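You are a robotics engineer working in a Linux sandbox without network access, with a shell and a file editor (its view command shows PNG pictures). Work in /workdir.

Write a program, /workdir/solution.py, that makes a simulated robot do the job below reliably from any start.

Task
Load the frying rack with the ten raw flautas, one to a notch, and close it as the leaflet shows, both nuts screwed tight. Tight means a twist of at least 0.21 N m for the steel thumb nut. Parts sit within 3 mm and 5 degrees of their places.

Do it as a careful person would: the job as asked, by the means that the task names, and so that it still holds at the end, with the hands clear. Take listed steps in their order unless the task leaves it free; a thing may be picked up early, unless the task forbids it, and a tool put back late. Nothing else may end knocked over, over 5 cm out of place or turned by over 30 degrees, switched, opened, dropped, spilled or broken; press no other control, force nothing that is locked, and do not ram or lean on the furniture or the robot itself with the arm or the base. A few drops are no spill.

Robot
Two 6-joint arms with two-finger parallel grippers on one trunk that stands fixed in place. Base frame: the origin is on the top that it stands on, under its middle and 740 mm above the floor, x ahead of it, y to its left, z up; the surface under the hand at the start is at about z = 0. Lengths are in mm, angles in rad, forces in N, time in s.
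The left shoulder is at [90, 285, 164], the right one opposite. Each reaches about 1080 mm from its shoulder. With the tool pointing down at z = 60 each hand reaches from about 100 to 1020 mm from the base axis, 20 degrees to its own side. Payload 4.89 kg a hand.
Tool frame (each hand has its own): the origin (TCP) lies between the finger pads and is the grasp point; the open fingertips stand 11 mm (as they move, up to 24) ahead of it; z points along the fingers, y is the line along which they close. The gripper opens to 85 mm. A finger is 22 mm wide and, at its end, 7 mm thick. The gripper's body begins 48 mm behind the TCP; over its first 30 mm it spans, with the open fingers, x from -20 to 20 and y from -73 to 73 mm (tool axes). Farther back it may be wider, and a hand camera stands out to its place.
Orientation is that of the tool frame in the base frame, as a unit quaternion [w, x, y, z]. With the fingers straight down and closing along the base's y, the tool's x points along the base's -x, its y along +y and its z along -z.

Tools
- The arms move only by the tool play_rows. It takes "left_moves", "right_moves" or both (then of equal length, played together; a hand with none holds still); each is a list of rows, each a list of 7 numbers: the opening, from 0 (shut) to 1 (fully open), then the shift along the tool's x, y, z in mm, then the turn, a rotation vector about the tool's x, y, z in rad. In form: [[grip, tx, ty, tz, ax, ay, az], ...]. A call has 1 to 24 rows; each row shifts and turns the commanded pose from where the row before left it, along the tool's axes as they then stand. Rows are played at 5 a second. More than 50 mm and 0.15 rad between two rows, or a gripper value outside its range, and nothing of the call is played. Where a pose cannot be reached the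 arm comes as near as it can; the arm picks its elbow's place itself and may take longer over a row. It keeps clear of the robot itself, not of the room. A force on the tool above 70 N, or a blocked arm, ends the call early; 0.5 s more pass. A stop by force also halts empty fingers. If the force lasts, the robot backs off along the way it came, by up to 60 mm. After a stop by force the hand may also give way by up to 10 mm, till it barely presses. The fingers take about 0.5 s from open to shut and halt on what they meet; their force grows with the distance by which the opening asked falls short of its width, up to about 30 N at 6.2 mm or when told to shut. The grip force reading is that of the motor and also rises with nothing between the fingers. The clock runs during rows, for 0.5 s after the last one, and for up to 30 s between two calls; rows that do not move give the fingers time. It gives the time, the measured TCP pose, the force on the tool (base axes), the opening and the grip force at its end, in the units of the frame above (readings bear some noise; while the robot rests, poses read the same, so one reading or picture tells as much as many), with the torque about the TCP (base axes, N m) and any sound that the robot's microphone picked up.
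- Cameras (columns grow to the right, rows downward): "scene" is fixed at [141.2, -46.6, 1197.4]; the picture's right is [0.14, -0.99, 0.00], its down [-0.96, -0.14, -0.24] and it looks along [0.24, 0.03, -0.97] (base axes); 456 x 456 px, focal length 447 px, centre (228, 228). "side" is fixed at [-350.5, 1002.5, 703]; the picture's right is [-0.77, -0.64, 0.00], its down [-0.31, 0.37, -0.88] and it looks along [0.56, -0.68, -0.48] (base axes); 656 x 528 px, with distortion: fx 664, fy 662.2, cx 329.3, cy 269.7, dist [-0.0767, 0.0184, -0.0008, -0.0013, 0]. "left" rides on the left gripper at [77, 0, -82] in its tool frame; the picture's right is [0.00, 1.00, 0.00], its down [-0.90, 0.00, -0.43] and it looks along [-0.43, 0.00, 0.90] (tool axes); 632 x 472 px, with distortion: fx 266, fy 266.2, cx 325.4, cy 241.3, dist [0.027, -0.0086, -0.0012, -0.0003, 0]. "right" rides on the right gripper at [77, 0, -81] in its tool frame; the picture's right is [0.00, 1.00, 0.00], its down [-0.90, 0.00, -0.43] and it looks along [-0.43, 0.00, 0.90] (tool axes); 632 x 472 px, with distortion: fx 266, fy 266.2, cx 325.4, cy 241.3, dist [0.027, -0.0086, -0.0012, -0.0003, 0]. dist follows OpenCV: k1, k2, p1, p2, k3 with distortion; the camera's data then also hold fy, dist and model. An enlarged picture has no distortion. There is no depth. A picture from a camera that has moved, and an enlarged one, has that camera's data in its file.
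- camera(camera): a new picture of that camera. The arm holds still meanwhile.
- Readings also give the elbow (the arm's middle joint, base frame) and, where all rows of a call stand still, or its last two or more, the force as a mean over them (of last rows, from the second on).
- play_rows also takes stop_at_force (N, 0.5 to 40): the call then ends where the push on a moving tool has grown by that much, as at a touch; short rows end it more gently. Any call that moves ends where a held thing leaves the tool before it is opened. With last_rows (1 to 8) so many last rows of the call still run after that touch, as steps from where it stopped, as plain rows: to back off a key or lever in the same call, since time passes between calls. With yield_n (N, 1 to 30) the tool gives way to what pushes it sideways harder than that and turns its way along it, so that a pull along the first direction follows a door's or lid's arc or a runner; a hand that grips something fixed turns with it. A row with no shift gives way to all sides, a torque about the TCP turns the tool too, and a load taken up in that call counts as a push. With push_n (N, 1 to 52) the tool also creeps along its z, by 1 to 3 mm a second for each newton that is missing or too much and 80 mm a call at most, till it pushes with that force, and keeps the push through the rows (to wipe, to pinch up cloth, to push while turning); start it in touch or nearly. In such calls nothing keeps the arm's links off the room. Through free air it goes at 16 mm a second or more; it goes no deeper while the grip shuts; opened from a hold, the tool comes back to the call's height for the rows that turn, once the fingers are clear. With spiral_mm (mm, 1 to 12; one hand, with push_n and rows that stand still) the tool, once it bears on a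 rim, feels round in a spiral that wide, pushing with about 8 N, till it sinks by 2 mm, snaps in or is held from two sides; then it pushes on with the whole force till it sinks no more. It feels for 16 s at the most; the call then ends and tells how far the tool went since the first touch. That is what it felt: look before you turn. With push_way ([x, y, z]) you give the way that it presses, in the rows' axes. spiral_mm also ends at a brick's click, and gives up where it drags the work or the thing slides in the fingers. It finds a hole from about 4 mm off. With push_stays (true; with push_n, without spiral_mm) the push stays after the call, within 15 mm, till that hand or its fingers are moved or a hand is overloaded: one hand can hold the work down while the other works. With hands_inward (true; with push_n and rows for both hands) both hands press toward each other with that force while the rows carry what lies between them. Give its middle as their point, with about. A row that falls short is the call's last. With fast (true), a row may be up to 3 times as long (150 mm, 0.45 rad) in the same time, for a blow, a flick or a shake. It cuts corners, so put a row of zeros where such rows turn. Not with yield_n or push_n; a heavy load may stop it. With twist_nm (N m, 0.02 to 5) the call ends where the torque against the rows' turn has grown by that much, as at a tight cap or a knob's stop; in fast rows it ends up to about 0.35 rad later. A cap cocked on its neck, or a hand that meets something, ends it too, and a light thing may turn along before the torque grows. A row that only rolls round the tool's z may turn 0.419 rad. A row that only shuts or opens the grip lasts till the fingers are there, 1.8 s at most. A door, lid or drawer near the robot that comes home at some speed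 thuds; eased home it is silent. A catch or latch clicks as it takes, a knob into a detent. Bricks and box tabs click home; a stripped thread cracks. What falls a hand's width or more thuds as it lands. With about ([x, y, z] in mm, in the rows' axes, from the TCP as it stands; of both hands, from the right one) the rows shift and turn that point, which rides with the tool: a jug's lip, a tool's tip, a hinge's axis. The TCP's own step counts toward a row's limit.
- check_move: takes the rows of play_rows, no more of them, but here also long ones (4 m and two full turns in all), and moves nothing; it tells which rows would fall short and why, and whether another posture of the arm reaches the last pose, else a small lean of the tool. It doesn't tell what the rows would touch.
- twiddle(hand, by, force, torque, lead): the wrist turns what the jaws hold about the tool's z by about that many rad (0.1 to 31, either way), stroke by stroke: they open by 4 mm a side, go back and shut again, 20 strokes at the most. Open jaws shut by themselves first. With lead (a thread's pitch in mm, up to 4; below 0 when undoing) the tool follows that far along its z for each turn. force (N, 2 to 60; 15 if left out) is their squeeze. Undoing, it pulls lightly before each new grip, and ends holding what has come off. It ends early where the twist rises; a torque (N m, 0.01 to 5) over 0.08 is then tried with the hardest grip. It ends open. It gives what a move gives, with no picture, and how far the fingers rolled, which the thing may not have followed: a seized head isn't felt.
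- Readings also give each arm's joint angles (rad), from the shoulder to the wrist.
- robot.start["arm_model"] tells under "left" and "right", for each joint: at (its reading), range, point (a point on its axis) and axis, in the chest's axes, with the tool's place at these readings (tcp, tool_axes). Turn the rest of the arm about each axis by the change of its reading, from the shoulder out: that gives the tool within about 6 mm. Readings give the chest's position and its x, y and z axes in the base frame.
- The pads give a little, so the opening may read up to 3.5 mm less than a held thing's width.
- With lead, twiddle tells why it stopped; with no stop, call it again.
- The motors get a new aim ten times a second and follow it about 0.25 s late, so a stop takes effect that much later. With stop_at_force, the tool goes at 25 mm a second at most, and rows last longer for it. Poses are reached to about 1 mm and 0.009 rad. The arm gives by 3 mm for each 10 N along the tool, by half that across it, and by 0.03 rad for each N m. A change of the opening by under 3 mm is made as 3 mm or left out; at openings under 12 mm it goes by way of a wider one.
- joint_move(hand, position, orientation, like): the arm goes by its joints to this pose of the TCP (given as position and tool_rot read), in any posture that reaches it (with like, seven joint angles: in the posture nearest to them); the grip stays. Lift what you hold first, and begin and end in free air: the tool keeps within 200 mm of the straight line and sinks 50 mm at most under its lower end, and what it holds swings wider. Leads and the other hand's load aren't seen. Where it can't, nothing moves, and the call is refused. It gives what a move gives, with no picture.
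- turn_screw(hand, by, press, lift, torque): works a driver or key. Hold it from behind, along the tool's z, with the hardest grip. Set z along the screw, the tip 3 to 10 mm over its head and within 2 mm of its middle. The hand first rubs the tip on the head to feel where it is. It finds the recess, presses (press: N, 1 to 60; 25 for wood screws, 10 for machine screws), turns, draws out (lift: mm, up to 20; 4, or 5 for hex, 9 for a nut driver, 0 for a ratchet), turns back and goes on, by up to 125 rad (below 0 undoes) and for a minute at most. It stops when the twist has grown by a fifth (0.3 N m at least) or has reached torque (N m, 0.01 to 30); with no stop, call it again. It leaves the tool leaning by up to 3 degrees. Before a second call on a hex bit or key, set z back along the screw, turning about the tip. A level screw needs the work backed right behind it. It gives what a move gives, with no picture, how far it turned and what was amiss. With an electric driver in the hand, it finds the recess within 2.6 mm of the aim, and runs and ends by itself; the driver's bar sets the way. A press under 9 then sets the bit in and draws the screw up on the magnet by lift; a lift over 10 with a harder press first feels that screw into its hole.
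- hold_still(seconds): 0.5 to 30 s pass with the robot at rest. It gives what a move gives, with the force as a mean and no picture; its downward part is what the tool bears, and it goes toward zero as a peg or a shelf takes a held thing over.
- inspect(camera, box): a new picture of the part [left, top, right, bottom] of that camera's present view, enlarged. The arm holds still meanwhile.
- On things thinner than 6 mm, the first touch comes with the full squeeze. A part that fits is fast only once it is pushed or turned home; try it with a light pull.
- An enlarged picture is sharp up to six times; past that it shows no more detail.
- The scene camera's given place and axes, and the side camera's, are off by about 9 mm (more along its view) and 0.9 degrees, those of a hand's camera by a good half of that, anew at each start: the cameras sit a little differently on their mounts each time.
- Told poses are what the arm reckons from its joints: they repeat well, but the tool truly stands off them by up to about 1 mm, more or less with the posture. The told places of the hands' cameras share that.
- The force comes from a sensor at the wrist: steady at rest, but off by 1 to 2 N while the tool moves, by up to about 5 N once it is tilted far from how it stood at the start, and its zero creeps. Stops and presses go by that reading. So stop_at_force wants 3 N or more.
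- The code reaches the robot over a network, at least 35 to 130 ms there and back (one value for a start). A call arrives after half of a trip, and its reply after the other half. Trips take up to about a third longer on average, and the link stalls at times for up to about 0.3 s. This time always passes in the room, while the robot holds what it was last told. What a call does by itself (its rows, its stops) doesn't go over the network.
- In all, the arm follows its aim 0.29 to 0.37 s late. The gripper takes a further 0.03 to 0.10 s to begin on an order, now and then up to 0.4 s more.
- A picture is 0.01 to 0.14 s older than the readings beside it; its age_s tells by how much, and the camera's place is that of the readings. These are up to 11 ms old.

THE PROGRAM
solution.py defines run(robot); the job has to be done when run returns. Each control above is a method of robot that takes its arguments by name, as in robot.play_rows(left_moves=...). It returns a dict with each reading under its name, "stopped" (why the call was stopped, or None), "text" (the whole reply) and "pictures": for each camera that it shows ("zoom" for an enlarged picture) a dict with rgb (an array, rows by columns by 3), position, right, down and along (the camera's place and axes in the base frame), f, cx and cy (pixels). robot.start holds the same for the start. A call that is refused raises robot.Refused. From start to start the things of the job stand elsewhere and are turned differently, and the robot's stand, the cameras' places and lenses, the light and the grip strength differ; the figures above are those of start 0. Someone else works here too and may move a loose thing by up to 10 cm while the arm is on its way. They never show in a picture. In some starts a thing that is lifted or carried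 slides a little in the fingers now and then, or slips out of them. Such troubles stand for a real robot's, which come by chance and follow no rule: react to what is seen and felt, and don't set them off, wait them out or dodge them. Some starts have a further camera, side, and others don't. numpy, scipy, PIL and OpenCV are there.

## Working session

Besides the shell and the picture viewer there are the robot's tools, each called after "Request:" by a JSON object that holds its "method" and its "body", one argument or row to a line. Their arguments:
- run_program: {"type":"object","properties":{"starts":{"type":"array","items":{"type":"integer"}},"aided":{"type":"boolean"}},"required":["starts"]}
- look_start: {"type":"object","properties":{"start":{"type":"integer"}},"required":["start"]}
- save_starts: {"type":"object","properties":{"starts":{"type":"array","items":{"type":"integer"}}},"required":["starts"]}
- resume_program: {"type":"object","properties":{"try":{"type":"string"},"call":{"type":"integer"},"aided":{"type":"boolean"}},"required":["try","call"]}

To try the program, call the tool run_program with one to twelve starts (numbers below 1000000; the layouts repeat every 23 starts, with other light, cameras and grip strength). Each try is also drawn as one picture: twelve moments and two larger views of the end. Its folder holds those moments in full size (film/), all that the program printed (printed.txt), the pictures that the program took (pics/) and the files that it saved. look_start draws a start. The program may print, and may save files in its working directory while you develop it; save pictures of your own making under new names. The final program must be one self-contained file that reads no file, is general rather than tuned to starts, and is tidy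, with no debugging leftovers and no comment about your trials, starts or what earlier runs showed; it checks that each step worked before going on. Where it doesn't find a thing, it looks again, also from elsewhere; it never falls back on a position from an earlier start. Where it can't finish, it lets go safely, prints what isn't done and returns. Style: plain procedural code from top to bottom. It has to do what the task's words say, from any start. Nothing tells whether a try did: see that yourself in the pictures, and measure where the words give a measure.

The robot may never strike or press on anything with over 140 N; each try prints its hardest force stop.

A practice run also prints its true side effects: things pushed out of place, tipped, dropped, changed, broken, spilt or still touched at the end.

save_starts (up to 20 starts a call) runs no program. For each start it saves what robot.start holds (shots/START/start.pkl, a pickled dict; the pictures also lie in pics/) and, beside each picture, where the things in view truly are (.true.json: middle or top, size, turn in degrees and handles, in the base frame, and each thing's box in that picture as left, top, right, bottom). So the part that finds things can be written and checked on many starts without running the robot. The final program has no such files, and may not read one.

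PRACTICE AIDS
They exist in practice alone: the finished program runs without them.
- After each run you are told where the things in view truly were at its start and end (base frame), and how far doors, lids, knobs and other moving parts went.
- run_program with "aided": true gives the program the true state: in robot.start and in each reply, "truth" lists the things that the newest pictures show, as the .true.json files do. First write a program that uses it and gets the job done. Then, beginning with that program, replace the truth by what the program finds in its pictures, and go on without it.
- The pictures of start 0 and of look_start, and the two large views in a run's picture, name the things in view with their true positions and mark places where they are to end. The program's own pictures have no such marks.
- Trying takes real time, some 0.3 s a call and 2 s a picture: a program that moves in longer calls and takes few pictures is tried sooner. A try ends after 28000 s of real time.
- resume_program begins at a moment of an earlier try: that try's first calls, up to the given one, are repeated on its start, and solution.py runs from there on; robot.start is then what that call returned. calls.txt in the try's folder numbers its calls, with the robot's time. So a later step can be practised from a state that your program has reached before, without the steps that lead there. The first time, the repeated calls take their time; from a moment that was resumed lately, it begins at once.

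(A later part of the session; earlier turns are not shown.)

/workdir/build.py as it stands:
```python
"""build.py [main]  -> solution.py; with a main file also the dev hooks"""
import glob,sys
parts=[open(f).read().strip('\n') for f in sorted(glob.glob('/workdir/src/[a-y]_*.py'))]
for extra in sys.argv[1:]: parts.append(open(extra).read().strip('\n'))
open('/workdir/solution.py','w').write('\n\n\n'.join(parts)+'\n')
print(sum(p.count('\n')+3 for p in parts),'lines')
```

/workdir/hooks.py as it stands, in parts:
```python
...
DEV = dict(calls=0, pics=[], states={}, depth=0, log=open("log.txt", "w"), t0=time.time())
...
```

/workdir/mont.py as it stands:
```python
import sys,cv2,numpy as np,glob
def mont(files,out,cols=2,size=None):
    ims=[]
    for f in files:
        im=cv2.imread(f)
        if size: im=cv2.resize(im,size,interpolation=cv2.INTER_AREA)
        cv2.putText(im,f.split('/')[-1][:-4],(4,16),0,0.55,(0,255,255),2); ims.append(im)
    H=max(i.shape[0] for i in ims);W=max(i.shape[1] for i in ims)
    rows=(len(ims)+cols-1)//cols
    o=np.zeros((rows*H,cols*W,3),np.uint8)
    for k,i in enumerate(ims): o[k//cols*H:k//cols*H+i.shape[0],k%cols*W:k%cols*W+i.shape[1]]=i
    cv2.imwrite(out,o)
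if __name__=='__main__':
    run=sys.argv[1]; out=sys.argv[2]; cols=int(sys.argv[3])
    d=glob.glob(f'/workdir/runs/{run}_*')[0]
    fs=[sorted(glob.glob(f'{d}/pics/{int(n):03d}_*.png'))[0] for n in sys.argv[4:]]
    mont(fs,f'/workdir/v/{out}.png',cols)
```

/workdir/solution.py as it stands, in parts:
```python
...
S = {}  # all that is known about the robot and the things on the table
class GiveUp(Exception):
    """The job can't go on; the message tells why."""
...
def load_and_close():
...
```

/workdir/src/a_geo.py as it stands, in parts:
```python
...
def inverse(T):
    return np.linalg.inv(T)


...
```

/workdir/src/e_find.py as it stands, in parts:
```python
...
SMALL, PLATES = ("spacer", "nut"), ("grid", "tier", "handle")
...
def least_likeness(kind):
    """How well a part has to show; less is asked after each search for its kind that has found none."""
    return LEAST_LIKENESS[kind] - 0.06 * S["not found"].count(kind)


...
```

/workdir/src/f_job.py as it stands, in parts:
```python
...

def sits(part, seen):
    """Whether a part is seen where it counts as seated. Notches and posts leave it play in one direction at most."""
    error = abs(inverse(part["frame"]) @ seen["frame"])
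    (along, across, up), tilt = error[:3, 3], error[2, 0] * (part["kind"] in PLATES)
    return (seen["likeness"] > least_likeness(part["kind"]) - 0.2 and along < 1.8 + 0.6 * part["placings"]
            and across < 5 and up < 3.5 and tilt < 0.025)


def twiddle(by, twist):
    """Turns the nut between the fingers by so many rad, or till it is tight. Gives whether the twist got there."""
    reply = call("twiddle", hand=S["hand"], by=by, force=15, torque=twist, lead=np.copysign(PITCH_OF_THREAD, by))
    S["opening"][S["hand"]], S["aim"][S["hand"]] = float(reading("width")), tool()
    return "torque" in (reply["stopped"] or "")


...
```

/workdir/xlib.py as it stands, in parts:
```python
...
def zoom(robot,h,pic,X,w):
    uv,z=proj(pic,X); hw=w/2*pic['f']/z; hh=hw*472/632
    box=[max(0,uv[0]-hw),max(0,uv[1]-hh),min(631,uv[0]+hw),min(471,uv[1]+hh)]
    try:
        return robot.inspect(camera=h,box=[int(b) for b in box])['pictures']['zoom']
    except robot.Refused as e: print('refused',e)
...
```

```bash
cd /workdir && cp -r src src_old14 && python3 - <<'EOF'
p='src/f_job.py'; s=open(p).read()
old=s[s.index('def sits(part, seen):'):s.index('def twiddle(by, twist):')]
new='''def sits(part, seen):
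    """Whether a part is seen where it counts as seated. Notches and posts leave it play in one direction at most.
    Nothing holds a flauta along itself, so there it has a closer limit; the limits ease with each placing."""
    error = abs(inverse(part["frame"]) @ seen["frame"])
    (along, across, up), tilt = error[:3, 3], error[2, 0] * (part["kind"] in PLATES)
    most_along = (1.0 if part["kind"] == "flauta" else 1.8) + 0.6 * part["placings"]
    return (seen["likeness"] > least_likeness(part["kind"]) - 0.2 and along < most_along
            and across < 5 and up < 3.5 and tilt < 0.025)


'''
open(p,'w').write(s.replace(old,new))
EOF
diff src_old14/f_job.py src/f_job.py
grep -n -E "^\[(28[5-9]|29[0-9]) " runs/042_start227/log.txt | cut -c1-190; echo; grep -n -E "^\[(22[2-9]|23[0-3]) " runs/044_start232/log.txt | cut -c1-190; ls runs/042_start227 runs/044_start232 /tmp/cache 2>/dev/null | head -40; ls /tmp/*.py; cat /tmp/go*.py 2>/dev/null | head -40
```

```text
486c486,487
<     """Whether a part is seen where it counts as seated. Notches and posts leave it play in one direction at most."""
---
>     """Whether a part is seen where it counts as seated. Notches and posts leave it play in one direction at most.
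>     Nothing holds a flauta along itself, so there it has a closer limit; the limits ease with each placing."""
489c490,491
<     return (seen["likeness"] > least_likeness(part["kind"]) - 0.2 and along < 1.8 + 0.6 * part["placings"]
---
>     most_along = (1.0 if part["kind"] == "flauta" else 1.8) + 0.6 * part["placings"]
>     return (seen["likeness"] > least_likeness(part["kind"]) - 0.2 and along < most_along
240:[285 t=413 w=719]    follow_rack -> pic65 base[304.4 136.8  -0.2] yaw3. L0.67
241:[285 t=413 w=719]    look_in_hand -> True pic65 [16.91  0.02 23.88] rot[ 257.   -0. -966.] kept 0.42 slid 0.76 [16.91  0.02 23.88]
242:[287 t=420 w=728]    feel -> False at [385.8 119.6  67.7] F[-0.5  1.1 -0.2] M[-0.17 -0.05 -0.01] w23.7 g3.7 err[-0.76  0.42 -0.33]
243:[288 t=420 w=730]    follow_rack -> pic66 base[304.  136.8  -0.3] yaw3. L0.83
244:[288 t=420 w=730]    look_in_hand -> True pic66 [16.89  0.09 23.87] rot[ 257.   -0. -966.] kept 0.56 slid 0.43 [13.2   0.09 23.73]
245:[290 t=424 w=737]    feel -> False at [385.9 119.7  44.5] F[-0.5  0.5  0.9] M[-0.06 -0.06 -0.03] w23.7 g3.6 err[-0.24  0.57  0.61]
246:[291 t=426 w=738]    set_opening -> 28.2 None at [385.9 119.7  44.5] F[-0.4  0.9  0. ] M[-0.12 -0.03 -0.02] w28.1 g0.0
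247:[292 t=427 w=739]  ==== FILL spacer [-122.     0.    28.5]
248:[293 t=427 w=741]  follow_rack -> pic67 base[304.4 136.7  -0.3] yaw3. L0.78
249:[293 t=427 w=741]  sits -> True flauta L0.76 [-0.19  1.04 -1.06]
250:[293 t=427 w=741]  sits -> True flauta L0.84 [ 0.42  1.5  -0.01]
251:[293 t=427 w=741]  sits -> True flauta L0.86 [ 0.23  1.75 -0.95]
252:[293 t=427 w=741]  sits -> True flauta L0.75 [ 2.3  -0.52 -0.3 ]
253:[293 t=427 w=741]  sits -> True flauta L0.87 [ 0.75  0.88 -0.  ]
254:[293 t=427 w=741]  ==== FILL spacer [-122.     0.    28.5]
255:[295 t=432 w=745]    travel -> T[430. 480. 330.] yaw0.00 lean[ 0. -0.]
256:[296 t=434 w=747]    set_opening -> 38 None at [ 430.6 -479.8  329. ] F[ 0.5  0.7 -0.4] M[-0.09  0.11 -0.01] w38.5 g0.0
257:[297 t=434 w=747]  choose_grip -> right [spacer[ 237.9 -202.4   22. ] yaw0.0 z[0. 0. 1.] L0.99, T[ 237.9 -202.4   48.8] yaw0.26 lean[ 0. -0.], 22]
258:[299 t=436 w=749]  travel -> T[ 237.9 -202.4  178.8] yaw0.26 lean[ 0. -0.]

178:[222 t=304 w=516]    follow_rack -> pic48 base[382.9  93.6   0.7] yaw-85. L0.65
179:[222 t=304 w=516]    look_in_hand -> True pic48 [21.09  0.01 24.72] rot[ 257.    0. -966.] kept 0.79 slid 0.76 [20.65  0.01 25.39]
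180:[224 t=311 w=526]    feel -> False at [403.8 176.   68.9] F[ 0.4 -0.7  0.1] M[ 0.08  0.03 -0.01] w23.7 g5.8 err[ 0.6  -0.44  0.19]
181:[225 t=311 w=527]    follow_rack -> pic49 base[383.   93.2   0.8] yaw-85. L0.75
182:[225 t=311 w=528]    look_in_hand -> True pic49 [20.91 -0.02 24.67] rot[ 257.   -0. -966.] kept 0.83 slid 0.84 [20.67 -0.02 25.53]
183:[227 t=316 w=535]    feel -> False at [403.9 176.   45.6] F[ 0.7 -0.4 -0.2] M[ 0.05  0.08 -0.01] w23.7 g5.7 err[ 0.54 -0.    0.83]
184:[228 t=317 w=537]    set_opening -> 28.2 None at [403.9 176.1  45.6] F[ 0.9 -0.2  0.1] M[ 0.04  0.13 -0.01] w28.0 g0.1
185:[229 t=318 w=538]  ==== FILL spacer [-122.     0.    28.5]
186:[230 t=318 w=539]  follow_rack -> pic50 base[383.2  93.6   0.6] yaw-85. L0.75
187:[230 t=318 w=540]  sits -> True flauta L0.79 [ 0.01 -0.12 -0.74]
188:[230 t=318 w=540]  sits -> True flauta L0.78 [ 0.23  0.47 -0.81]
189:[230 t=318 w=540]  sits -> True flauta L0.86 [0.32 0.98 0.08]
190:[230 t=318 w=540]  sits -> True flauta L0.78 [-2.01  0.5  -0.96]
191:[230 t=318 w=540]  sits -> True flauta L0.86 [ 0.47  0.07 -0.08]
192:[230 t=318 w=540]  ==== FILL spacer [-122.     0.    28.5]
193:[232 t=322 w=544]    travel -> T[430. 480. 330.] yaw0.00 lean[ 0. -0.]
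194:[233 t=324 w=545]    set_opening -> 38 None at [ 430.3 -480.8  328.8] F[-0.1  0.1 -0.1] M[-0.07  0.01  0.  ] w38.4 g0.0
/tmp/cache:
021_start115
021_start121
021_start128
021_start131
024_start106
024_start127
024_start128
024_start98
025_start144
025_start150
025_start151
025_start152
026_start139
026_start141
026_start147
026_start154
027_start160
027_start163
028_start164
028_start165
028_start166
028_start167
032_start173
032_start175
032_start177
032_start190
034_start173
036_start200
036_start201
036_start202
036_start203
036_start204
038_start207
038_start208
038_start211
038_start214
038_start215
038_start221
038_start222
/tmp/a.py
/tmp/c.py
/tmp/col.py
/tmp/col2.py
/tmp/col3.py
/tmp/cs.py
/tmp/ds.py
/tmp/e1.py
/tmp/e2.py
/tmp/e3.py
/tmp/e4.py
/tmp/e5.py
/tmp/e6.py
/tmp/ends.py
/tmp/exp.py
/tmp/exp_head.py
/tmp/fr.py
/tmp/g1.py
/tmp/g2.py
/tmp/g3.py
/tmp/g4.py
/tmp/go231.py
/tmp/go266.py
/tmp/go266b.py
/tmp/h.py
/tmp/h1.py
/tmp/h2.py
/tmp/h3.py
/tmp/h4.py
/tmp/h5.py
/tmp/h6.py
/tmp/h7.py
/tmp/m.py
/tmp/m1.py
/tmp/m2.py
/tmp/m3.py
/tmp/mA.py
/tmp/mB.py
/tmp/mC.py
/tmp/mD.py
/tmp/mE.py
/tmp/m_small.py
/tmp/none.py
/tmp/pole.py
/tmp/resume.py
/tmp/roll.py
/tmp/srch.py
/tmp/ss.py
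/tmp/st.py
/tmp/st2.py
/tmp/st3.py
/tmp/t1.py
/tmp/t10.py
/tmp/t11.py
/tmp/t12.py
/tmp/t13.py
/tmp/t14.py
/tmp/t15.py
/tmp/t2.py
/tmp/t3.py
/tmp/t4.py
/tmp/t5.py
/tmp/t6.py
/tmp/t7.py
/tmp/t8.py
/tmp/t9.py
/tmp/t_motion.py
def go():
    global steps_left
    inner, n = steps_left, len(steps_left())
    steps_left = lambda: inner() if len(inner()) >= n else []
    DEV["limit"] = DEV["calls"] + 220
    load_and_close()
    print("step done")

def main(robot):
    start = robot.start
    rack = dict(kind="base", frame=flat(321.1, -36.1, 0.3, np.radians(6.6)))
    S.update(robot=robot, reading=start, hand="right", held=None, parts=[rack], rack=rack, aim={}, floor=dict(right=0.28, left=0.0),
             opening=dict(right=0.0, left=float(start["left_width"])), mount=dict(right=np.array([[0.9998720795070496, -0.015630661485738287, -0.0033922033792927477, 2.483555000155394], [0.015653449078729335, 0.9998543650163787, 0.006798403462116503, 1.2191739858507422], [0.00328544581264935, -0.006850633489856806, 0.999971136916761, 7.701407037488831], [0.0, 0.0, 0.0, 1.0]]), left=np.eye(4)),
             shoulders={h: np.array(v) for h, v in {'right': [60.0, -420.0, 164.0], 'left': [60.0, 420.0, 164.0]}.items()}, homes=[])
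    S["opening"]["left"] = min(S["opening"]["left"], 85.0)
    S.update({"to confirm": [], "to seek": {"nut"}, "last seen": {"nut": np.array([215.0, -539.0])}, "not found": [], "searches": 0, "rack is": "lost"})
    S["lens"] = {h: dict(rgb=np.zeros((472, 632, 3)), f=266.0, cx=325.4, cy=241.3) for h in SIDE}
    for kind, seat in leaflet()[:-1]:
        S["parts"].append(dict(kind=kind, seat=seat, frame=rack["frame"] @ seat, tight=True, placings=1))
    find_under([dict(frame=shift(350, -400))], "tray")
    say("tray", brief(parts_of("tray")))
    DEV["limit"] = 500
    load_and_close()
    print("done")
    stand_clear()

def main(robot):
    start = robot.start
    rack = dict(kind="base", frame=flat(321.1, -36.1, 0.3, np.radians(6.6)))
    S.update(robot=robot, reading=start, hand="right", held=None, parts=[rack], rack=rack, aim={}, floor=dict(right=0.28, left=0.0),
             opening=dict(right=0.0, left=float(start["left_width"])), mount=dict(right=np.array([[0.9998720795070496, -0.015630661485738287, -0.0033922033792927477, 2.483555000155394], [0.015653449078729335, 0.9998543650163787, 0.006798403462116503, 1.2191739858507422], [0.00328544581264935, -0.006850633489856806, 0.999971136916761, 7.701407037488831], [0.0, 0.0, 0.0, 1.0]]), left=np.eye(4)),
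             shoulders={h: np.array(v) for h, v in {'right': [60.0, -420.0, 164.0], 'left': [60.0, 420.0, 164.0]}.items()}, homes=[], random=np.random.default_rng(0))
    S["opening"]["left"] = min(S["opening"]["left"], 85.0)
    S.update({"to confirm": [], "to seek": {"nut"}, "last seen": {"nut": np.array([215.0, -539.0])}, "not found": [], "searches": 0, "rack is": "lost"})
    S["lens"] = {h: dict(rgb=np.zeros((472, 632, 3)), f=266.0, cx=325.4, cy=241.3) for h in SIDE}
    for kind, seat in leaflet()[:-1]:
        S["parts"].append(dict(kind=kind, seat=seat, frame=rack["frame"] @ seat, tight=True, placings=1))
    S["parts"].append(dict(kind="tray", frame=flat(362.6, -395.1, 0, 0)))
    S["parts"].append(dict(kind="nut", askew=True, frame=shift(204.1, -539.7, 11.9) @ turn(y=-0.357)))
    S.update({"to seek": set(), "rack is": "known"})
```

```bash
cd /workdir && cat > /tmp/goflauta.py <<'EOF'
def go():
    global work_on, sits
    inner, plain, stress = work_on, sits, DEV["calls"] < 250
    def until_spacer(kind, seat):
        if kind != "flauta" and not S["to confirm"]:
            raise GiveUp("flautas confirmed")
        inner(kind, seat)
    def strict(part, seen):
        ok = plain(part, seen)
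        return ok and not (stress and part["placings"] == 1 and part["frame"][1, 3] < 70)
    work_on, sits = until_spacer, strict
    DEV["limit"] = DEV["calls"] + 220
    try:
        load_and_close()
    except GiveUp as why:
        print(why)
EOF
python3 resm.py /tmp/goflauta.py 42:227:292 44:232:229 && python3 -c "import ast;ast.parse(open('/workdir/solution.py').read())"
```

```text
1992 lines
42:227:292 ([386.0, 119.5, 114.2], 'left', 292) set() 13 [('grid', array([ 420., -244.,   20.])), ('tier', array([ 315., -245.,   20.])), ('handle', array([ 493., -245.,    7.]))]
44:232:229 ([403.6, 176.0, 114.9], 'left', 229) set() 13 [('grid', array([ 413., -236.,   18.])), ('tier', array([ 308., -236.,   19.])), ('handle', array([ 487., -236.,    6.]))]
```

Request:
{"method": "resume_program", "body": {
  "try": "042_start227",
  "call": 292
}}

```text
start 227: the program ran to its end; ended at 471 s after 34 calls; force stops 0; side effects: none; picture: runs/066_start227/film.png
truly, at the start (base frame, mm): rack base middle [304.0, 137.0, 59.0], turned 4.0 degrees; raw flauta middle [278.0, 480.0, 20.0], turned -91.0 degrees; raw flauta middle [277.0, 433.0, 20.0], turned -91.0 degrees; raw flauta middle [276.0, 386.0, 20.0], turned -91.0 degrees; raw flauta middle [275.0, 339.0, 20.0], turned -91.0 degrees; raw flauta middle [274.0, 293.0, 20.0], turned -91.0 degrees; dark spacer middle [257.0, 27.0, 15.0], turned -4.0 degrees; dark spacer middle [298.0, -30.0, 15.0], turned -17.0 degrees; raw flauta middle [428.0, 477.0, 20.0], turned -91.0 degrees; raw flauta middle [427.0, 430.0, 20.0], turned -91.0 degrees; raw flauta middle [426.0, 383.0, 20.0], turned -91.0 degrees; raw flauta middle [425.0, 336.0, 20.0], turned -91.0 degrees; raw flauta middle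 [424.0, 289.0, 20.0], turned -91.0 degrees; dark spacer middle [139.0, -259.0, 15.0], turned -156.0 degrees; dark spacer middle [238.0, -203.0, 23.0], turned 117.0 degrees; notched tier middle [315.0, -245.0, 31.0], turned -90.0 degrees
truly, at the end (base frame, mm): rack base middle [304.0, 137.0, 59.0], turned 4.0 degrees; raw flauta middle [224.0, 132.0, 26.0], turned -176.0 degrees; raw flauta middle [345.0, 139.0, 26.0], turned -177.0 degrees; raw flauta middle [384.0, 142.0, 26.0], turned -177.0 degrees; raw flauta middle [265.0, 134.0, 26.0], turned -176.0 degrees; raw flauta middle [305.0, 137.0, 26.0], turned -177.0 degrees; dark spacer middle [257.0, 27.0, 15.0], turned -4.0 degrees; dark spacer middle [298.0, -30.0, 15.0], turned -17.0 degrees; raw flauta middle [428.0, 477.0, 20.0], turned -91.0 degrees; raw flauta middle [427.0, 430.0, 20.0], turned -91.0 degrees; raw flauta middle [426.0, 383.0, 20.0], turned -91.0 degrees; raw flauta middle [425.0, 336.0, 20.0], turned -91.0 degrees; raw flauta middle [424.0, 289.0, 20.0], turned -91.0 degrees; dark spacer middle [139.0, -259.0, 15.0], turned -156.0 degrees; dark spacer middle [238.0, -203.0, 23.0], turned 117.0 degrees; notched tier middle [315.0, -245.0, 31.0], turned -90.0 degrees
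Trying again: a flauta isn't on its seat
flautas confirmed
```

Request:
{"method": "resume_program", "body": {
  "try": "044_start232",
  "call": 229
}}

```text
start 232: the program ran to its end; ended at 397 s after 57 calls; force stops 0; side effects: none; picture: runs/067_start232/film.png
truly, at the start (base frame, mm): rack base middle [383.0, 93.0, 59.0], turned -85.0 degrees; raw flauta middle [284.0, 482.0, 20.0], turned -91.0 degrees; raw flauta middle [283.0, 435.0, 20.0], turned -91.0 degrees; raw flauta middle [282.0, 388.0, 20.0], turned -91.0 degrees; raw flauta middle [281.0, 341.0, 20.0], turned -91.0 degrees; raw flauta middle [281.0, 294.0, 20.0], turned -91.0 degrees; dark spacer middle [275.0, -16.0, 15.0], turned 134.0 degrees; dark spacer middle [252.0, 32.0, 15.0], turned -171.0 degrees; raw flauta middle [434.0, 480.0, 20.0], turned -91.0 degrees; raw flauta middle [433.0, 433.0, 20.0], turned -91.0 degrees; raw flauta middle [432.0, 386.0, 20.0], turned -91.0 degrees; raw flauta middle [431.0, 339.0, 20.0], turned -91.0 degrees; raw flauta middle [431.0, 292.0, 20.0], turned -91.0 degrees; dark spacer middle [155.0, -278.0, 15.0], turned -51.0 degrees; dark spacer middle [124.0, -222.0, 15.0], turned -160.0 degrees; notched tier middle [308.0, -235.0, 31.0], turned -90.0 degrees
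truly, at the end (base frame, mm): rack base middle [383.0, 93.0, 59.0], turned -85.0 degrees; raw flauta middle [377.0, 174.0, 26.0], turned -86.0 degrees; raw flauta middle [380.0, 134.0, 26.0], turned -87.0 degrees; raw flauta middle [388.0, 53.0, 26.0], turned -85.0 degrees; raw flauta middle [383.0, 94.0, 26.0], turned -85.0 degrees; raw flauta middle [391.0, 10.0, 26.0], turned -85.0 degrees; dark spacer middle [275.0, -16.0, 15.0], turned 134.0 degrees; dark spacer middle [252.0, 32.0, 15.0], turned -171.0 degrees; raw flauta middle [434.0, 480.0, 20.0], turned -91.0 degrees; raw flauta middle [433.0, 433.0, 20.0], turned -91.0 degrees; raw flauta middle [432.0, 386.0, 20.0], turned -91.0 degrees; raw flauta middle [431.0, 339.0, 20.0], turned -91.0 degrees; raw flauta middle [431.0, 292.0, 20.0], turned -91.0 degrees; dark spacer middle [155.0, -278.0, 15.0], turned -51.0 degrees; dark spacer middle [124.0, -222.0, 15.0], turned -160.0 degrees; notched tier middle [308.0, -235.0, 31.0], turned -90.0 degrees
Trying again: a flauta isn't on its seat
flautas confirmed
```

```bash
cd /workdir && cp clean_v2.py solution.py; cut -c1-200 runs/066_start227/log.txt; echo ----------; cut -c1-200 runs/067_start232/log.txt
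```

```text
[292 t=427 w=348]  ==== FILL spacer [-122.     0.    28.5]
[293 t=427 w=349]  follow_rack -> pic0 base[304.3 136.7  -0.2] yaw3. L0.81
[293 t=427 w=350]  sits -> True flauta L0.73 [-0.12  1.09 -0.97]
[293 t=427 w=350]  sits -> True flauta L0.83 [ 0.31  1.47 -0.04]
[293 t=427 w=350]  sits -> True flauta L0.85 [ 0.18  1.82 -0.94]
[293 t=427 w=350]  sits -> False flauta L0.72 [ 2.24 -0.56 -0.33]
[293 t=427 w=350]  sits -> True flauta L0.88 [ 0.75  0.88 -0.  ]
[296 t=430 w=352]    travel -> T[345.7  96.3 209.9] yaw-0.86 lean[0.19 0.16]
[297 t=430 w=353]  look_at -> pic1 [304.03 136.78  25.17]
[297 t=430 w=353]  follow_rack -> pic1 base[304.5 136.6  -0.2] yaw3. L0.83
[297 t=430 w=353]  sits -> False flauta L0.74 [ 2.86 -0.67 -1.19]
[300 t=434 w=356]    travel -> T[408.8 146.2 187.7] yaw0.04 lean[-0.02  0.52]
[301 t=434 w=356]  look_at -> pic2 [304.03 136.78  25.17]
[301 t=434 w=356]  follow_rack -> pic2 base[304.4 136.6  -0.1] yaw3. L0.76
[301 t=434 w=357]  sits -> False flauta L0.77 [ 2.71 -0.27 -1.29]
[301 t=434 w=357]  back_off
[303 t=436 w=358]  ==== FILL flauta [81.   0.  25.5]
[304 t=438 w=360]    set_opening -> 37.2 None at [443.3 148.1 248.4] F[-0.5  0.3 -0.4] M[-0.03 -0.03  0.02] w37.4 g0.0
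[305 t=438 w=360]  choose_grip -> left [flauta[385.3 144.3  24.1] yaw93.1 z[ 0. -0.  1.] L0.86, T[394.1 118.7  41.5] yaw-1.57 lean[0.25 0.41], 23.20]
[307 t=442 w=363]  travel -> T[444.8  87.8 157.1] yaw-1.57 lean[0.25 0.41]
[308 t=442 w=363]  refit -> True [pic3] flauta[384.9 144.4  23.4] yaw93.2 z[ 0. -0.  1.] L0.84
[309 t=446 w=367]  feel -> False at [411.2 108.4  80.7] F[-0.6  1.1  0.3] M[-0.15 -0.1   0.03] w37.4 g0.0 err[-0.07  0.4  -0.06]
[310 t=446 w=367]  refit -> True [pic3, pic4] flauta[384.7 144.3  23.4] yaw93.0 z[ 0.   -0.01  1.  ] L0.78
[312 t=451 w=371]  feel -> False at [393.5 118.9  40.9] F[-0.3  1.1  0.7] M[-0.14 -0.09  0.04] w37.4 g0.1 err[0.09 0.41 0.32]
[313 t=452 w=375]  set_opening -> 21.4 None at [393.6 118.9  40.9] F[-0.3  0.9  0.2] M[-0.11 -0.07  0.02] w22.9 g3.3
[315 t=454 w=378]  choose_seat -> [F[81.   0.  25.5], 0]
[315 t=454 w=378]  put_in F[81.   0.  25.5] 0
[317 t=456 w=382]    travel -> T[386.8 116.  188. ] yaw-1.51 lean[0.26 0.02]
[318 t=456 w=382]    follow_rack -> pic5 base[304.1 136.7  -0.3] yaw3. L0.68
[318 t=456 w=383]    look_in_hand -> True pic5 [19.89  0.06 25.33] rot[ 257.   -0. -966.] kept 0.65 slid 0.69 [20.25  0.06 26.12]
[320 t=464 w=391]    feel -> False at [386.9 116.3  69. ] F[-0.3  0.9  0.1] M[-0.15 -0.03 -0.01] w22.9 g3.5 err[0.43 0.4  0.4 ]
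[321 t=464 w=392]    follow_rack -> pic6 base[304.  137.   -0.3] yaw3. L0.83
[321 t=464 w=392]    look_in_hand -> True pic6 [19.81  0.1  25.31] rot[ 257.   -0. -966.] kept 0.56 slid 0.62 [19.64  0.1  25.93]
[323 t=468 w=399]    feel -> False at [386.7 116.2  45.1] F[-0.6  0.7  0.1] M[-0.15 -0.08 -0.02] w22.9 g3.3 err[ 0.44 -0.05  0.49]
[324 t=470 w=401]    set_opening -> 28.2 None at [386.7 116.2  45.1] F[-0.7  0.6  0.6] M[-0.11 -0.09 -0.02] w28.9 g0.0
[325 t=471 w=402]  ==== FILL spacer [-122.     0.    28.5]
[326 t=471 w=403]  follow_rack -> pic7 base[304.3 136.8  -0.3] yaw3. L0.79
[326 t=471 w=403]  sits -> True flauta L0.78 [-0.21  0.98 -1.19]
[326 t=471 w=403]  sits -> True flauta L0.82 [ 0.45  1.46 -0.07]
[326 t=471 w=403]  sits -> True flauta L0.85 [ 0.21  1.68 -1.05]
[326 t=471 w=403]  sits -> True flauta L0.82 [ 0.36 -0.33 -0.68]
[326 t=471 w=403]  sits -> True flauta L0.87 [ 0.86  0.88 -0.03]
[326 t=471 w=403]  END base[304.3 136.8  -0.3] yaw3.5 z[0. 0. 1.] L0.00 
[326 t=471 w=403]  END grid[ 420.1 -244.5   19.7] yaw90.2 z[0. 0. 1.] L0.71 
[326 t=471 w=403]  END tier[ 315.1 -245.    19.6] yaw90.2 z[0. 0. 1.] L0.81 
[326 t=471 w=403]  END handle[ 493.  -244.6    7.4] yaw90.1 z[0. 0. 1.] L0.74 
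[326 t=471 w=403]  END tray[ 363.8 -244.6    0. ] yaw0.1 z[0. 0. 1.] L0.71 
[326 t=471 w=403]  END spacer[ 237.9 -202.4   22. ] yaw0.0 z[0. 0. 1.] L0.99 
[326 t=471 w=403]  END spacer[ 138.6 -259.4   14.5] yaw0.0 z[0. 0. 1.] L0.97 
[326 t=471 w=403]  END nut[ 238.3 -372.7   21.7] yaw0.0 z[0. 0. 1.] L0.84 
[326 t=471 w=403]  END nut[ 189.  -287.6   13.1] yaw0.0 z[0. 0. 1.] L0.80 
[326 t=471 w=403]  END spacer[298.3 -29.8  14.9] yaw0.0 z[0. 0. 1.] L0.97 
[326 t=471 w=403]  END spacer[257.   27.   14.5] yaw0.0 z[0. 0. 1.] L0.98 
[326 t=471 w=403]  END flauta[223.4 131.9  25.2] yaw-86.5 z[0. 0. 1.] L0.76 seated
[326 t=471 w=403]  END flauta[304.3 136.8  25.2] yaw-86.5 z[0. 0. 1.] L0.87 seated
[326 t=471 w=403]  END flauta[263.8 134.3  25.2] yaw-86.5 z[0. 0. 1.] L0.86 seated
[326 t=471 w=403]  END flauta[385.1 141.7  25.2] yaw93.5 z[0. 0. 1.] L0.78 seated
[326 t=471 w=403]  END flauta[423.7 290.1  18.6] yaw-1.2 z[ 0. -0.  1.] L0.83 
[326 t=471 w=403]  END flauta[424.7 337.1  19.4] yaw-1.3 z[ 0. -0.  1.] L0.82 
[326 t=471 w=403]  END flauta[428.  478.   19.1] yaw-1.2 z[ 0. -0.  1.] L0.81 
[326 t=471 w=403]  END flauta[427.1 431.3  18.7] yaw-1.2 z[ 0. -0.  1.] L0.80 
[326 t=471 w=403]  END flauta[425.9 384.3  18.9] yaw-1.3 z[ 0. -0.  1.] L0.80 
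[326 t=471 w=403]  END board[352.2 385.2   0. ] yaw178.6 z[0. 0. 1.] L0.80 
[326 t=471 w=403]  END flauta[344.7 139.2  25.2] yaw-86.5 z[0. 0. 1.] L0.73 seated
----------
[229 t=318 w=282]  ==== FILL spacer [-122.     0.    28.5]
[230 t=318 w=283]  follow_rack -> pic0 base[383.   93.5   0.6] yaw-85. L0.77
[230 t=318 w=284]  sits -> True flauta L0.78 [ 0.04 -0.08 -0.72]
[230 t=318 w=284]  sits -> True flauta L0.74 [ 0.22  0.37 -0.78]
[230 t=318 w=284]  sits -> True flauta L0.86 [0.31 0.97 0.08]
[230 t=318 w=284]  sits -> False flauta L0.77 [-2.05  0.57 -0.85]
[230 t=318 w=284]  sits -> True flauta L0.82 [ 0.49  0.06 -0.08]
[233 t=322 w=287]    travel -> T[425.1  55.9 202.1] yaw-0.79 lean[0.18 0.18]
[234 t=322 w=287]  look_at -> pic1 [383.04  93.2   26.3 ]
[234 t=322 w=288]  follow_rack -> pic1 base[383.   93.7   0.7] yaw-85. L0.67
[234 t=322 w=288]  sits -> True flauta L0.87 [ 0.28  0.65 -1.63]
[234 t=322 w=288]  sits -> False flauta L0.79 [-2.27  1.11 -1.29]
[237 t=325 w=290]    travel -> T[483.  107.9 180.8] yaw0.11 lean[-0.06  0.52]
[238 t=325 w=291]  look_at -> pic2 [383.04  93.2   26.3 ]
[238 t=325 w=291]  follow_rack -> pic2 base[383.2  93.7   1. ] yaw-85. L0.72
[238 t=325 w=292]  sits -> True flauta L0.81 [ 0.62  0.81 -1.07]
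[238 t=325 w=292]  sits -> False flauta L0.77 [-2.33  1.03 -1.58]
[238 t=325 w=292]  back_off
[240 t=328 w=294]  ==== FILL flauta [81.   0.  25.5]
[241 t=330 w=295]    set_opening -> 37.2 None at [517.6 112.1 241.5] F[ 0.9 -1.  -0.5] M[ 0.13  0.13 -0.12] w37.1 g0.0
[242 t=330 w=295]  choose_grip -> left [flauta[390.2  13.8  25.4] yaw5.2 z[0. 0. 1.] L0.82, T[416.8   8.8  42.8] yaw0.14 lean[0.36 0.3 ], 23.20]
[244 t=332 w=298]  travel -> T[454.6 -36.9 158.5] yaw0.14 lean[0.36 0.3 ]
[245 t=332 w=298]  refit -> True [pic3] flauta[389.8  14.3  24.5] yaw5.2 z[-0. -0.  1.] L0.71
[246 t=337 w=302]  feel -> False at [429.7  -6.2  82.3] F[ 1.6 -1.2  1.2] M[0.11 0.17 0.05] w37.1 g0.0 err[0.24 0.32 0.38]
[247 t=337 w=303]  refit -> True [pic3, pic4] flauta[389.8  14.2  24.3] yaw5.1 z[-0. -0.  1.] L0.64
[249 t=342 w=306]  feel -> False at [417.    9.   42.1] F[ 1.1 -1.2  0.5] M[0.14 0.11 0.01] w37.1 g0.1 err[ 0.65 -0.16  0.32]
[250 t=343 w=308]  set_opening -> 21.4 None at [416.9   9.   42. ] F[ 1.1 -0.9  1. ] M[0.08 0.15 0.01] w23.2 g4.2
[252 t=345 w=311]  choose_seat -> [F[81.   0.  25.5], 0]
[252 t=345 w=311]  put_in F[81.   0.  25.5] 0
[254 t=348 w=315]    travel -> T[416.2  15.  188.9] yaw0.08 lean[-0.02  0.26]
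[255 t=348 w=316]    follow_rack -> pic5 base[383.   93.1   0.8] yaw-85. L0.69
[255 t=348 w=316]    look_in_hand -> True pic5 [20.93  0.04 25.38] rot[ 257.   -0. -966.] kept 0.76 slid 0.76 [21.21  0.04 26.22]
[257 t=355 w=325]    feel -> False at [416.7  14.5  69.8] F[ 1.4 -0.5 -0.3] M[ 0.1   0.19 -0.03] w23.2 g4.2 err[ 0.59 -0.01  0.4 ]
[258 t=355 w=326]    follow_rack -> pic6 base[383.   93.4   0.9] yaw-85. L0.80
[258 t=355 w=326]    look_in_hand -> True pic6 [20.78  0.05 25.34] rot[ 257.   -0. -966.] kept 0.55 slid 0.56 [20.47  0.05 26.16]
[260 t=359 w=332]    feel -> False at [417.1  15.4  44.3] F[ 1.  -0.3  0. ] M[ 0.07  0.1  -0.03] w23.2 g4.4 err[ 1.03  0.64 -1.21]
[261 t=361 w=334]    set_opening -> 28.2 None at [417.2  15.4  44.4] F[ 0.9 -0.4  0.7] M[ 0.04  0.1  -0.01] w28.8 g0.4
[262 t=362 w=336]  ==== FILL flauta [40.5  0.  25.5]
[263 t=362 w=337]  follow_rack -> pic7 base[383.2  93.4   0.8] yaw-85. L0.77
[263 t=362 w=337]  sits -> True flauta L0.70 [ 0.04  0.49 -0.75]
[263 t=362 w=337]  sits -> True flauta L0.76 [ 1.   -2.1  -0.29]
[263 t=362 w=337]  sits -> True flauta L0.84 [ 0.07  0.92 -0.03]
[263 t=362 w=337]  sits -> True flauta L0.87 [ 0.35  0.32 -0.68]
[263 t=362 w=337]  ==== FILL flauta [40.5  0.  25.5]
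[264 t=365 w=340]    set_opening -> 28.7 None at [416.9  15.4 115.2] F[ 1.3 -0.4  0. ] M[ 0.07  0.18 -0.03] w28.8 g0.1
[265 t=365 w=341]  choose_grip -> left [flauta[384.   54.1  24.9] yaw4.7 z[-0. -0.  1.] L0.82, T[384.   54.1  50.1] yaw0.08 lean[ 0. -0.], 23.20]
[267 t=367 w=342]  travel -> T[384.   54.1 180.1] yaw0.08 lean[ 0. -0.]
[268 t=367 w=343]  refit -> True [pic8] flauta[383.9  54.2  24.3] yaw4.9 z[-0.01 -0.    1.  ] L0.70
[269 t=372 w=347]  feel -> False at [384.4  53.7  94.7] F[ 0.5 -0.1  0.7] M[0.02 0.08 0.01] w28.5 g0.0 err[ 0.85 -0.46  0.22]
[270 t=372 w=348]  refit -> True [pic8, pic9] flauta[384.   54.   24.1] yaw4.6 z[-0.01 -0.    1.  ] L0.61
[272 t=377 w=351]  feel -> False at [384.9  54.   48.8] F[0.2 0.2 0.6] M[-0.01  0.04  0.02] w28.5 g0.1 err[ 1.09 -0.01 -0.46]
[273 t=378 w=354]  set_opening -> 21.4 None at [384.9  54.   48.8] F[0.2 0.2 0.7] M[-0.01  0.03  0.01] w22.7 g3.9
[275 t=380 w=357]  choose_seat -> [F[40.5  0.  25.5], 0]
[275 t=380 w=357]  put_in F[40.5  0.  25.5] 0
[277 t=382 w=360]    travel -> T[387.6  53.1 194.3] yaw0.08 lean[ 0. -0.]
[278 t=382 w=361]    follow_rack -> pic10 base[382.7  93.4   0.8] yaw-85. L0.77
[278 t=382 w=361]    look_in_hand -> True pic10 [ 1.21  0.04 24.71] rot[    0.    -0. -1000.] kept 0.71 slid 0.77 [ 8.16  0.03 25.44]
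[280 t=389 w=371]    feel -> False at [388.1  53.   74.2] F[ 0.3 -0.4 -0.6] M[0.08 0.05 0.01] w22.7 g3.6 err[ 1.02 -0.03 -0.8 ]
[281 t=389 w=372]    follow_rack -> pic11 base[383.2  93.5   0.7] yaw-85. L0.81
[281 t=389 w=372]    look_in_hand -> True pic11 [ 1.29  0.08 24.71] rot[   -0.    -0. -1000.] kept 0.65 slid 0.62 [ 1.45  0.08 25.38]
[283 t=394 w=378]    feel -> False at [388.7  53.2  49.5] F[ 0.8  0.4 -0.4] M[-0.04  0.13  0.02] w22.7 g4.2 err[ 1.06  0.02 -1.37]
[284 t=396 w=380]    set_opening -> 28.2 None at [388.7  53.2  49.5] F[0.8 0.2 0. ] M[-0.03  0.11  0.02] w28.8 g0.1
[285 t=397 w=381]  ==== FILL spacer [-122.     0.    28.5]
[286 t=397 w=382]  follow_rack -> pic12 base[383.2  93.4   0.5] yaw-85. L0.84
[286 t=397 w=382]  sits -> True flauta L0.83 [ 0.06  0.43 -1.03]
[286 t=397 w=382]  sits -> True flauta L0.83 [ 0.97 -1.87  0.48]
[286 t=397 w=382]  sits -> True flauta L0.78 [0.11 0.76 0.08]
[286 t=397 w=382]  sits -> True flauta L0.68 [ 1.1   0.48 -0.47]
[286 t=397 w=382]  sits -> True flauta L0.79 [ 0.2   0.36 -0.22]
[286 t=397 w=382]  END base[383.2  93.4   0.5] yaw-85.5 z[0. 0. 1.] L0.00 
[286 t=397 w=382]  END grid[ 413.3 -235.5   18.4] yaw90.1 z[0. 0. 1.] L0.82 
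[286 t=397 w=382]  END tier[ 308.1 -236.    19.1] yaw90.1 z[0. 0. 1.] L0.80 
[286 t=397 w=382]  END handle[ 486.6 -235.7    5.7] yaw90.0 z[0. 0. 1.] L0.74 
[286 t=397 w=382]  END tray[ 356.1 -236.     0. ] yaw0.2 z[0. 0. 1.] L0.68 
[286 t=397 w=382]  END spacer[ 124.1 -222.8   14.7] yaw0.0 z[0. 0. 1.] L0.89 
[286 t=397 w=382]  END nut[ 231.5 -305.7   21.2] yaw0.0 z[0. 0. 1.] L0.84 
[286 t=397 w=382]  END spacer[ 154.7 -278.1   13.9] yaw0.0 z[0. 0. 1.] L0.83 
[286 t=397 w=382]  END nut[ 231.6 -363.9   21.7] yaw0.0 z[0. 0. 1.] L0.80 
[286 t=397 w=382]  END spacer[252.1  32.7  13.6] yaw0.1 z[0. 0. 1.] L0.93 
[286 t=397 w=382]  END spacer[274.7 -16.1  14.8] yaw0.0 z[0. 0. 1.] L0.92 
[286 t=397 w=382]  END flauta[376.8 174.2  26. ] yaw4.5 z[0. 0. 1.] L0.77 seated
[286 t=397 w=382]  END flauta[389.5  12.7  26. ] yaw4.5 z[0. 0. 1.] L0.64 seated
[286 t=397 w=382]  END flauta[383.2  93.4  26. ] yaw4.5 z[0. 0. 1.] L0.83 seated
[286 t=397 w=382]  END flauta[386.3  53.1  26. ] yaw4.5 z[0. 0. 1.] L0.61 seated
[286 t=397 w=382]  END flauta[380.  133.8  26. ] yaw4.5 z[0. 0. 1.] L0.74 seated
[286 t=397 w=382]  END flauta[431.  386.6  19.9] yaw-1.1 z[ 0. -0.  1.] L0.80 
[286 t=397 w=382]  END flauta[430.  339.6  20.1] yaw-1.1 z[ 0. -0.  1.] L0.79 
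[286 t=397 w=382]  END flauta[432.6 480.6  19.5] yaw-1.0 z[ 0. -0.  1.] L0.78 
[286 t=397 w=382]  END flauta[429.1 292.6  20.5] yaw-1.0 z[ 0. -0.  1.] L0.77 
[286 t=397 w=382]  END flauta[432.3 433.9  18.7] yaw-1.0 z[ 0. -0.  1.] L0.74 
[286 t=397 w=382]  END board[356.7 386.9   0. ] yaw178.9 z[0. 0. 1.] L0.74 
```

```bash
cd /workdir && python3 meas.py; sed -n 1,75p src/b_shapes.py
```

```text
267 notches filled 10 worst 2.5 mm (along rack -0.4, across 2.5)
268 notches filled 10 worst 1.2 mm (along rack 1.2, across -0.1)
269 notches filled 10 worst 2.5 mm (along rack 2.2, across 1.2)
270 notches filled 10 worst 1.4 mm (along rack -0.7, across -1.2)
271 notches filled 10 worst 3.0 mm (along rack -0.5, across -2.9)
272 notches filled 10 worst 1.8 mm (along rack 0.4, across -1.8)
273 notches filled 10 worst 2.4 mm (along rack 2.1, across -1.2)
274 notches filled 10 worst 2.5 mm (along rack -2.2, across -1.2)
275 notches filled 10 worst 2.0 mm (along rack -1.8, across 0.9)
276 notches filled 10 worst 1.4 mm (along rack 1.2, across -0.8)
277 notches filled 10 worst 2.6 mm (along rack -1.9, across -1.7)
278 notches filled 10 worst 1.5 mm (along rack -1.3, across -0.7)
267 lengthwise [ 0.2 -2.5 -1.   0.4 -0.3 -1.7 -1.5 -0.9 -0.6 -0.2]  sideways [-0.3 -0.4  0.1 -0.4 -0.7  0.9 -0.5  1.1 -0.3  0.3]
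268 lengthwise [ 0.1  0.1  0.   0.6  0.1 -0.4  0.7  0.   0.8  0.4]  sideways [ 1.2 -1.   0.  -0.2 -0.2 -0.7  0.9  0.   0.7  0.7]
269 lengthwise [ 1.2  1.4  0.9 -0.5  2.1  1.   0.4 -0.1 -0.6 -0.1]  sideways [ 2.2 -0.5 -1.1 -0.6  0.5  0.2 -0.4 -1.  -1.6 -1.3]
270 lengthwise [-0.5  0.2  0.  -0.5 -0.4 -0.5  0.5  1.2  0.8 -0.4]  sideways [ 0.2  0.2  0.   0.7 -0.5  0.2 -0.7 -0.7  0.  -0.5]
271 lengthwise [-2.9  0.   0.  -0.  -0.2 -0.9 -1.  -1.1 -1.1 -0.2]  sideways [-0.5 -0.4  0.   0.4 -0.2 -0.7 -0.3 -0.9 -0.5 -0.2]
272 lengthwise [-0.4  0.  -0.5 -0.   0.4  0.1  0.   0.  -0.  -1.8]  sideways [-0.2  0.3 -0.9 -0.3  0.2  0.6  0.3  0.  -0.3  0.4]
273 lengthwise [-0.1  0.4  0.   0.6  1.2  0.9  0.5 -1.   0.5  0.2]  sideways [-0.2 -0.6  0.   0.5  2.1 -0.2  0.4  0.1 -0.5  1.2]
274 lengthwise [ 0.2 -0.6 -0.7  0.2 -0.5 -2.3 -0.5 -0.4 -1.4 -1.2]  sideways [-1.3 -1.9 -1.3 -0.3 -0.9  0.   1.3 -2.2 -1.9 -2.2]
275 lengthwise [-0.5 -0.9 -0.9  0.5  0.  -0.9 -0.9  0.9  0.  -1.3]  sideways [ 0.  -0.2 -1.8 -0.7 -0.9 -0.9 -0.2 -0.4 -1.6 -1.4]
276 lengthwise [-1.4  0.3  0.   0.3  0.5  0.9 -0.3  0.9  0.8 -0. ]  sideways [-0.1  0.5  0.   0.3  0.6 -0.3 -0.3 -0.5  1.2 -0.2]
277 lengthwise [-0.2 -0.1  0.   0.2  0.2  0.9 -1.  -0.9 -1.7 -0.7]  sideways [ 0.4  0.7  0.  -1.7 -0.4 -0.5 -0.4 -1.1 -1.9 -1.5]
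278 lengthwise [ 0.9 -0.1 -0.9 -0.9 -0.8 -0.2 -0.1  0.1 -0.9 -0.7]  sideways [-0.7 -0.4 -1.1  0.3 -0.3  0.2 -0.4 -1.  -0.7 -1.3]
std lengthwise 0.81 sideways 0.80
# ---------------------------------------------------------------- shapes
# A shape is a list of solids. A part is a dict with its kind (the name of its shape) and its frame.

def box(x0, x1, y0, y1, z0, z1, seen=True):
    """A block; seen tells whether its edges are looked for in pictures."""
    low, high = np.array([x0, y0, z0], float), np.array([x1, y1, z1], float)
    return dict(frame=shift(*(low + high) / 2), half=abs(high - low) / 2, round=False, seen=seen, holes=[])


def rod(frame, radius, z0, z1, bore=0.0, seen=True):
    """A round bar along the z of a frame, with the radius of its bore."""
    return dict(frame=frame @ shift(z=(z0 + z1) / 2), half=np.array([radius, radius, abs(z1 - z0) / 2]),
                round=True, seen=seen, holes=[(0, 0, bore)] if bore else [])


def drilled(solid, holes):
    x0, y0 = solid["frame"][:2, 3]
    return dict(solid, holes=[(x - x0, y - y0, radius) for x, y, radius in holes])


def teeth(z0, z1, seen):
    """The teeth between the notches: blocks with narrower tops, of which only the upper faces are looked for."""
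    spans = [(x - 7.5, x + 7.5, 3) for x in (-60.75, -20.25, 20.25, 60.75)] + [(-106, -93.75, 2), (93.75, 106, 2)]
    blocks = [box(x0, x1, y - 3, y + 3, z0, z1 - 4.5, seen=False) for x0, x1, _ in spans for y in (-RAIL, RAIL)]
    return blocks + [dict(box(x0 + cut, x1 - cut, y - 3, y + 3, z1 - 4.5, z1, seen and cut == 3), sides=False)
                     for x0, x1, cut in spans for y in (-RAIL, RAIL)]


def plate_frame():
    ends = [drilled(box(s * 108, s * 136, -45, 45, 0, 8), [(s * POST, 0, 5)]) for s in (-1, 1)]
    return ends + [box(-110, 110, y - w, y + w, 0, 8) for y, w in ((-RAIL, 3), (0, 7), (RAIL, 3))]


POST, POST_TOP, RAIL, ROD_PITCH, BAR = 122.0, 117.0, 42.0, 20.7, 75.7
NOTCHES = (-81.0, -40.5, 0.0, 40.5, 81.0)
DOTS = np.array([(11.5 * i, 14.0 * j, 8.0) for i in range(-8, 9) for j in range(-2, 3)])
ALONG_X, ALONG_Y = turn(y=np.pi / 2), turn(x=np.pi / 2)
SHAPES = {
    "base": [drilled(box(-138, 138, -60, 60, 0, 8), [(x, y, 2.25) for x, y, _ in DOTS])]
    + [box(-101, 101, y - 3, y + 3, 8, 13, seen=False) for y in (-RAIL, RAIL)] + teeth(13, 27, False)
    + [rod(shift(x), 11, 8, 13.5) for x in (-POST, POST)]
    + [dict(rod(shift(x), 3.9, 13.5, POST_TOP - 2), ends=False) for x in (-POST, POST)]
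    + [dict(rod(shift(x), 3.05, POST_TOP - 0.5, POST_TOP), sides=False) for x in (-POST, POST)],
    "tier": plate_frame() + teeth(8, 21, True),
    "grid": plate_frame() + [rod(shift(ROD_PITCH * i, 0, 4) @ ALONG_Y, 1.5, -40, 40) for i in range(-4, 5)],
    "handle": [dict(drilled(box(-136, 136, -12.8, 12.8, 0, 5), [(-POST, 0, 5), (POST, 0, 5)]), polished=True),
               dict(rod(shift(z=BAR) @ ALONG_X, 8.9, -38, 38), ends=False),
               dict(rod(shift(z=BAR) @ ALONG_X, 6.7, -40, 40), sides=False),
               rod(shift(z=BAR) @ ALONG_X, 3, -55, 55, seen=False)]
    + [dict(rod(shift(x), 1.8, 5, 60), ends=False) for x in (-55.3, 55.3)]
    + [rod(shift(x), 3, 60, BAR, seen=False) for x in (-55.3, 55.3)],
    "tray": [box(-143.5, 143.5, -148.5, 148.5, 0, 8)]
    + [dict(box(-105, 105, y - 4, y + 4, 8, 20), sides=False) for y in (-84.5, 84.5)],
    "board": [box(-143.5, 143.5, -124, 124, 0, 8)],
    "spacer": [rod(np.eye(4), 11, -15, 15, bore=4.5)],
    "nut": [rod(np.eye(4), 13.75, -6, 6, bore=4.3), rod(np.eye(4), 9, -14, -6, bore=4.3)],
    "flauta": [rod(ALONG_X, 12, -66, 66)],
}


def solids_of(parts):
    return [dict(solid, frame=part["frame"] @ solid["frame"])
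            for part in parts for solid in part.get("shape", SHAPES[part["kind"]])]


def solids_but(*left_out):
    return solids_of(part for part in S["parts"] if not any(part is other for other in left_out))


def within(solid, points):
    """Points in the solid's own frame."""
    return (points - solid["frame"][:3, 3]) @ solid["frame"][:3, :3]


def distance(solid, points):
```

```bash
cd /workdir && ls runs/067_start232/pics | grep png | tr '\n' ' '; python3 -c "
from mont import mont
import glob
f=sorted(glob.glob('runs/067_start232/pics/*zoom.png'))
mont([f[i] for i in (0,1,2,4,6,7,9,11,12)],'v/m232.png',3,(600,448))"
```

```text
266_zoom.png 270_zoom.png 274_zoom.png 282_zoom.png 284_zoom.png 293_zoom.png 296_zoom.png 301_zoom.png 307_zoom.png 309_zoom.png 317_zoom.png 321_zoom.png 326_zoom.png 
```

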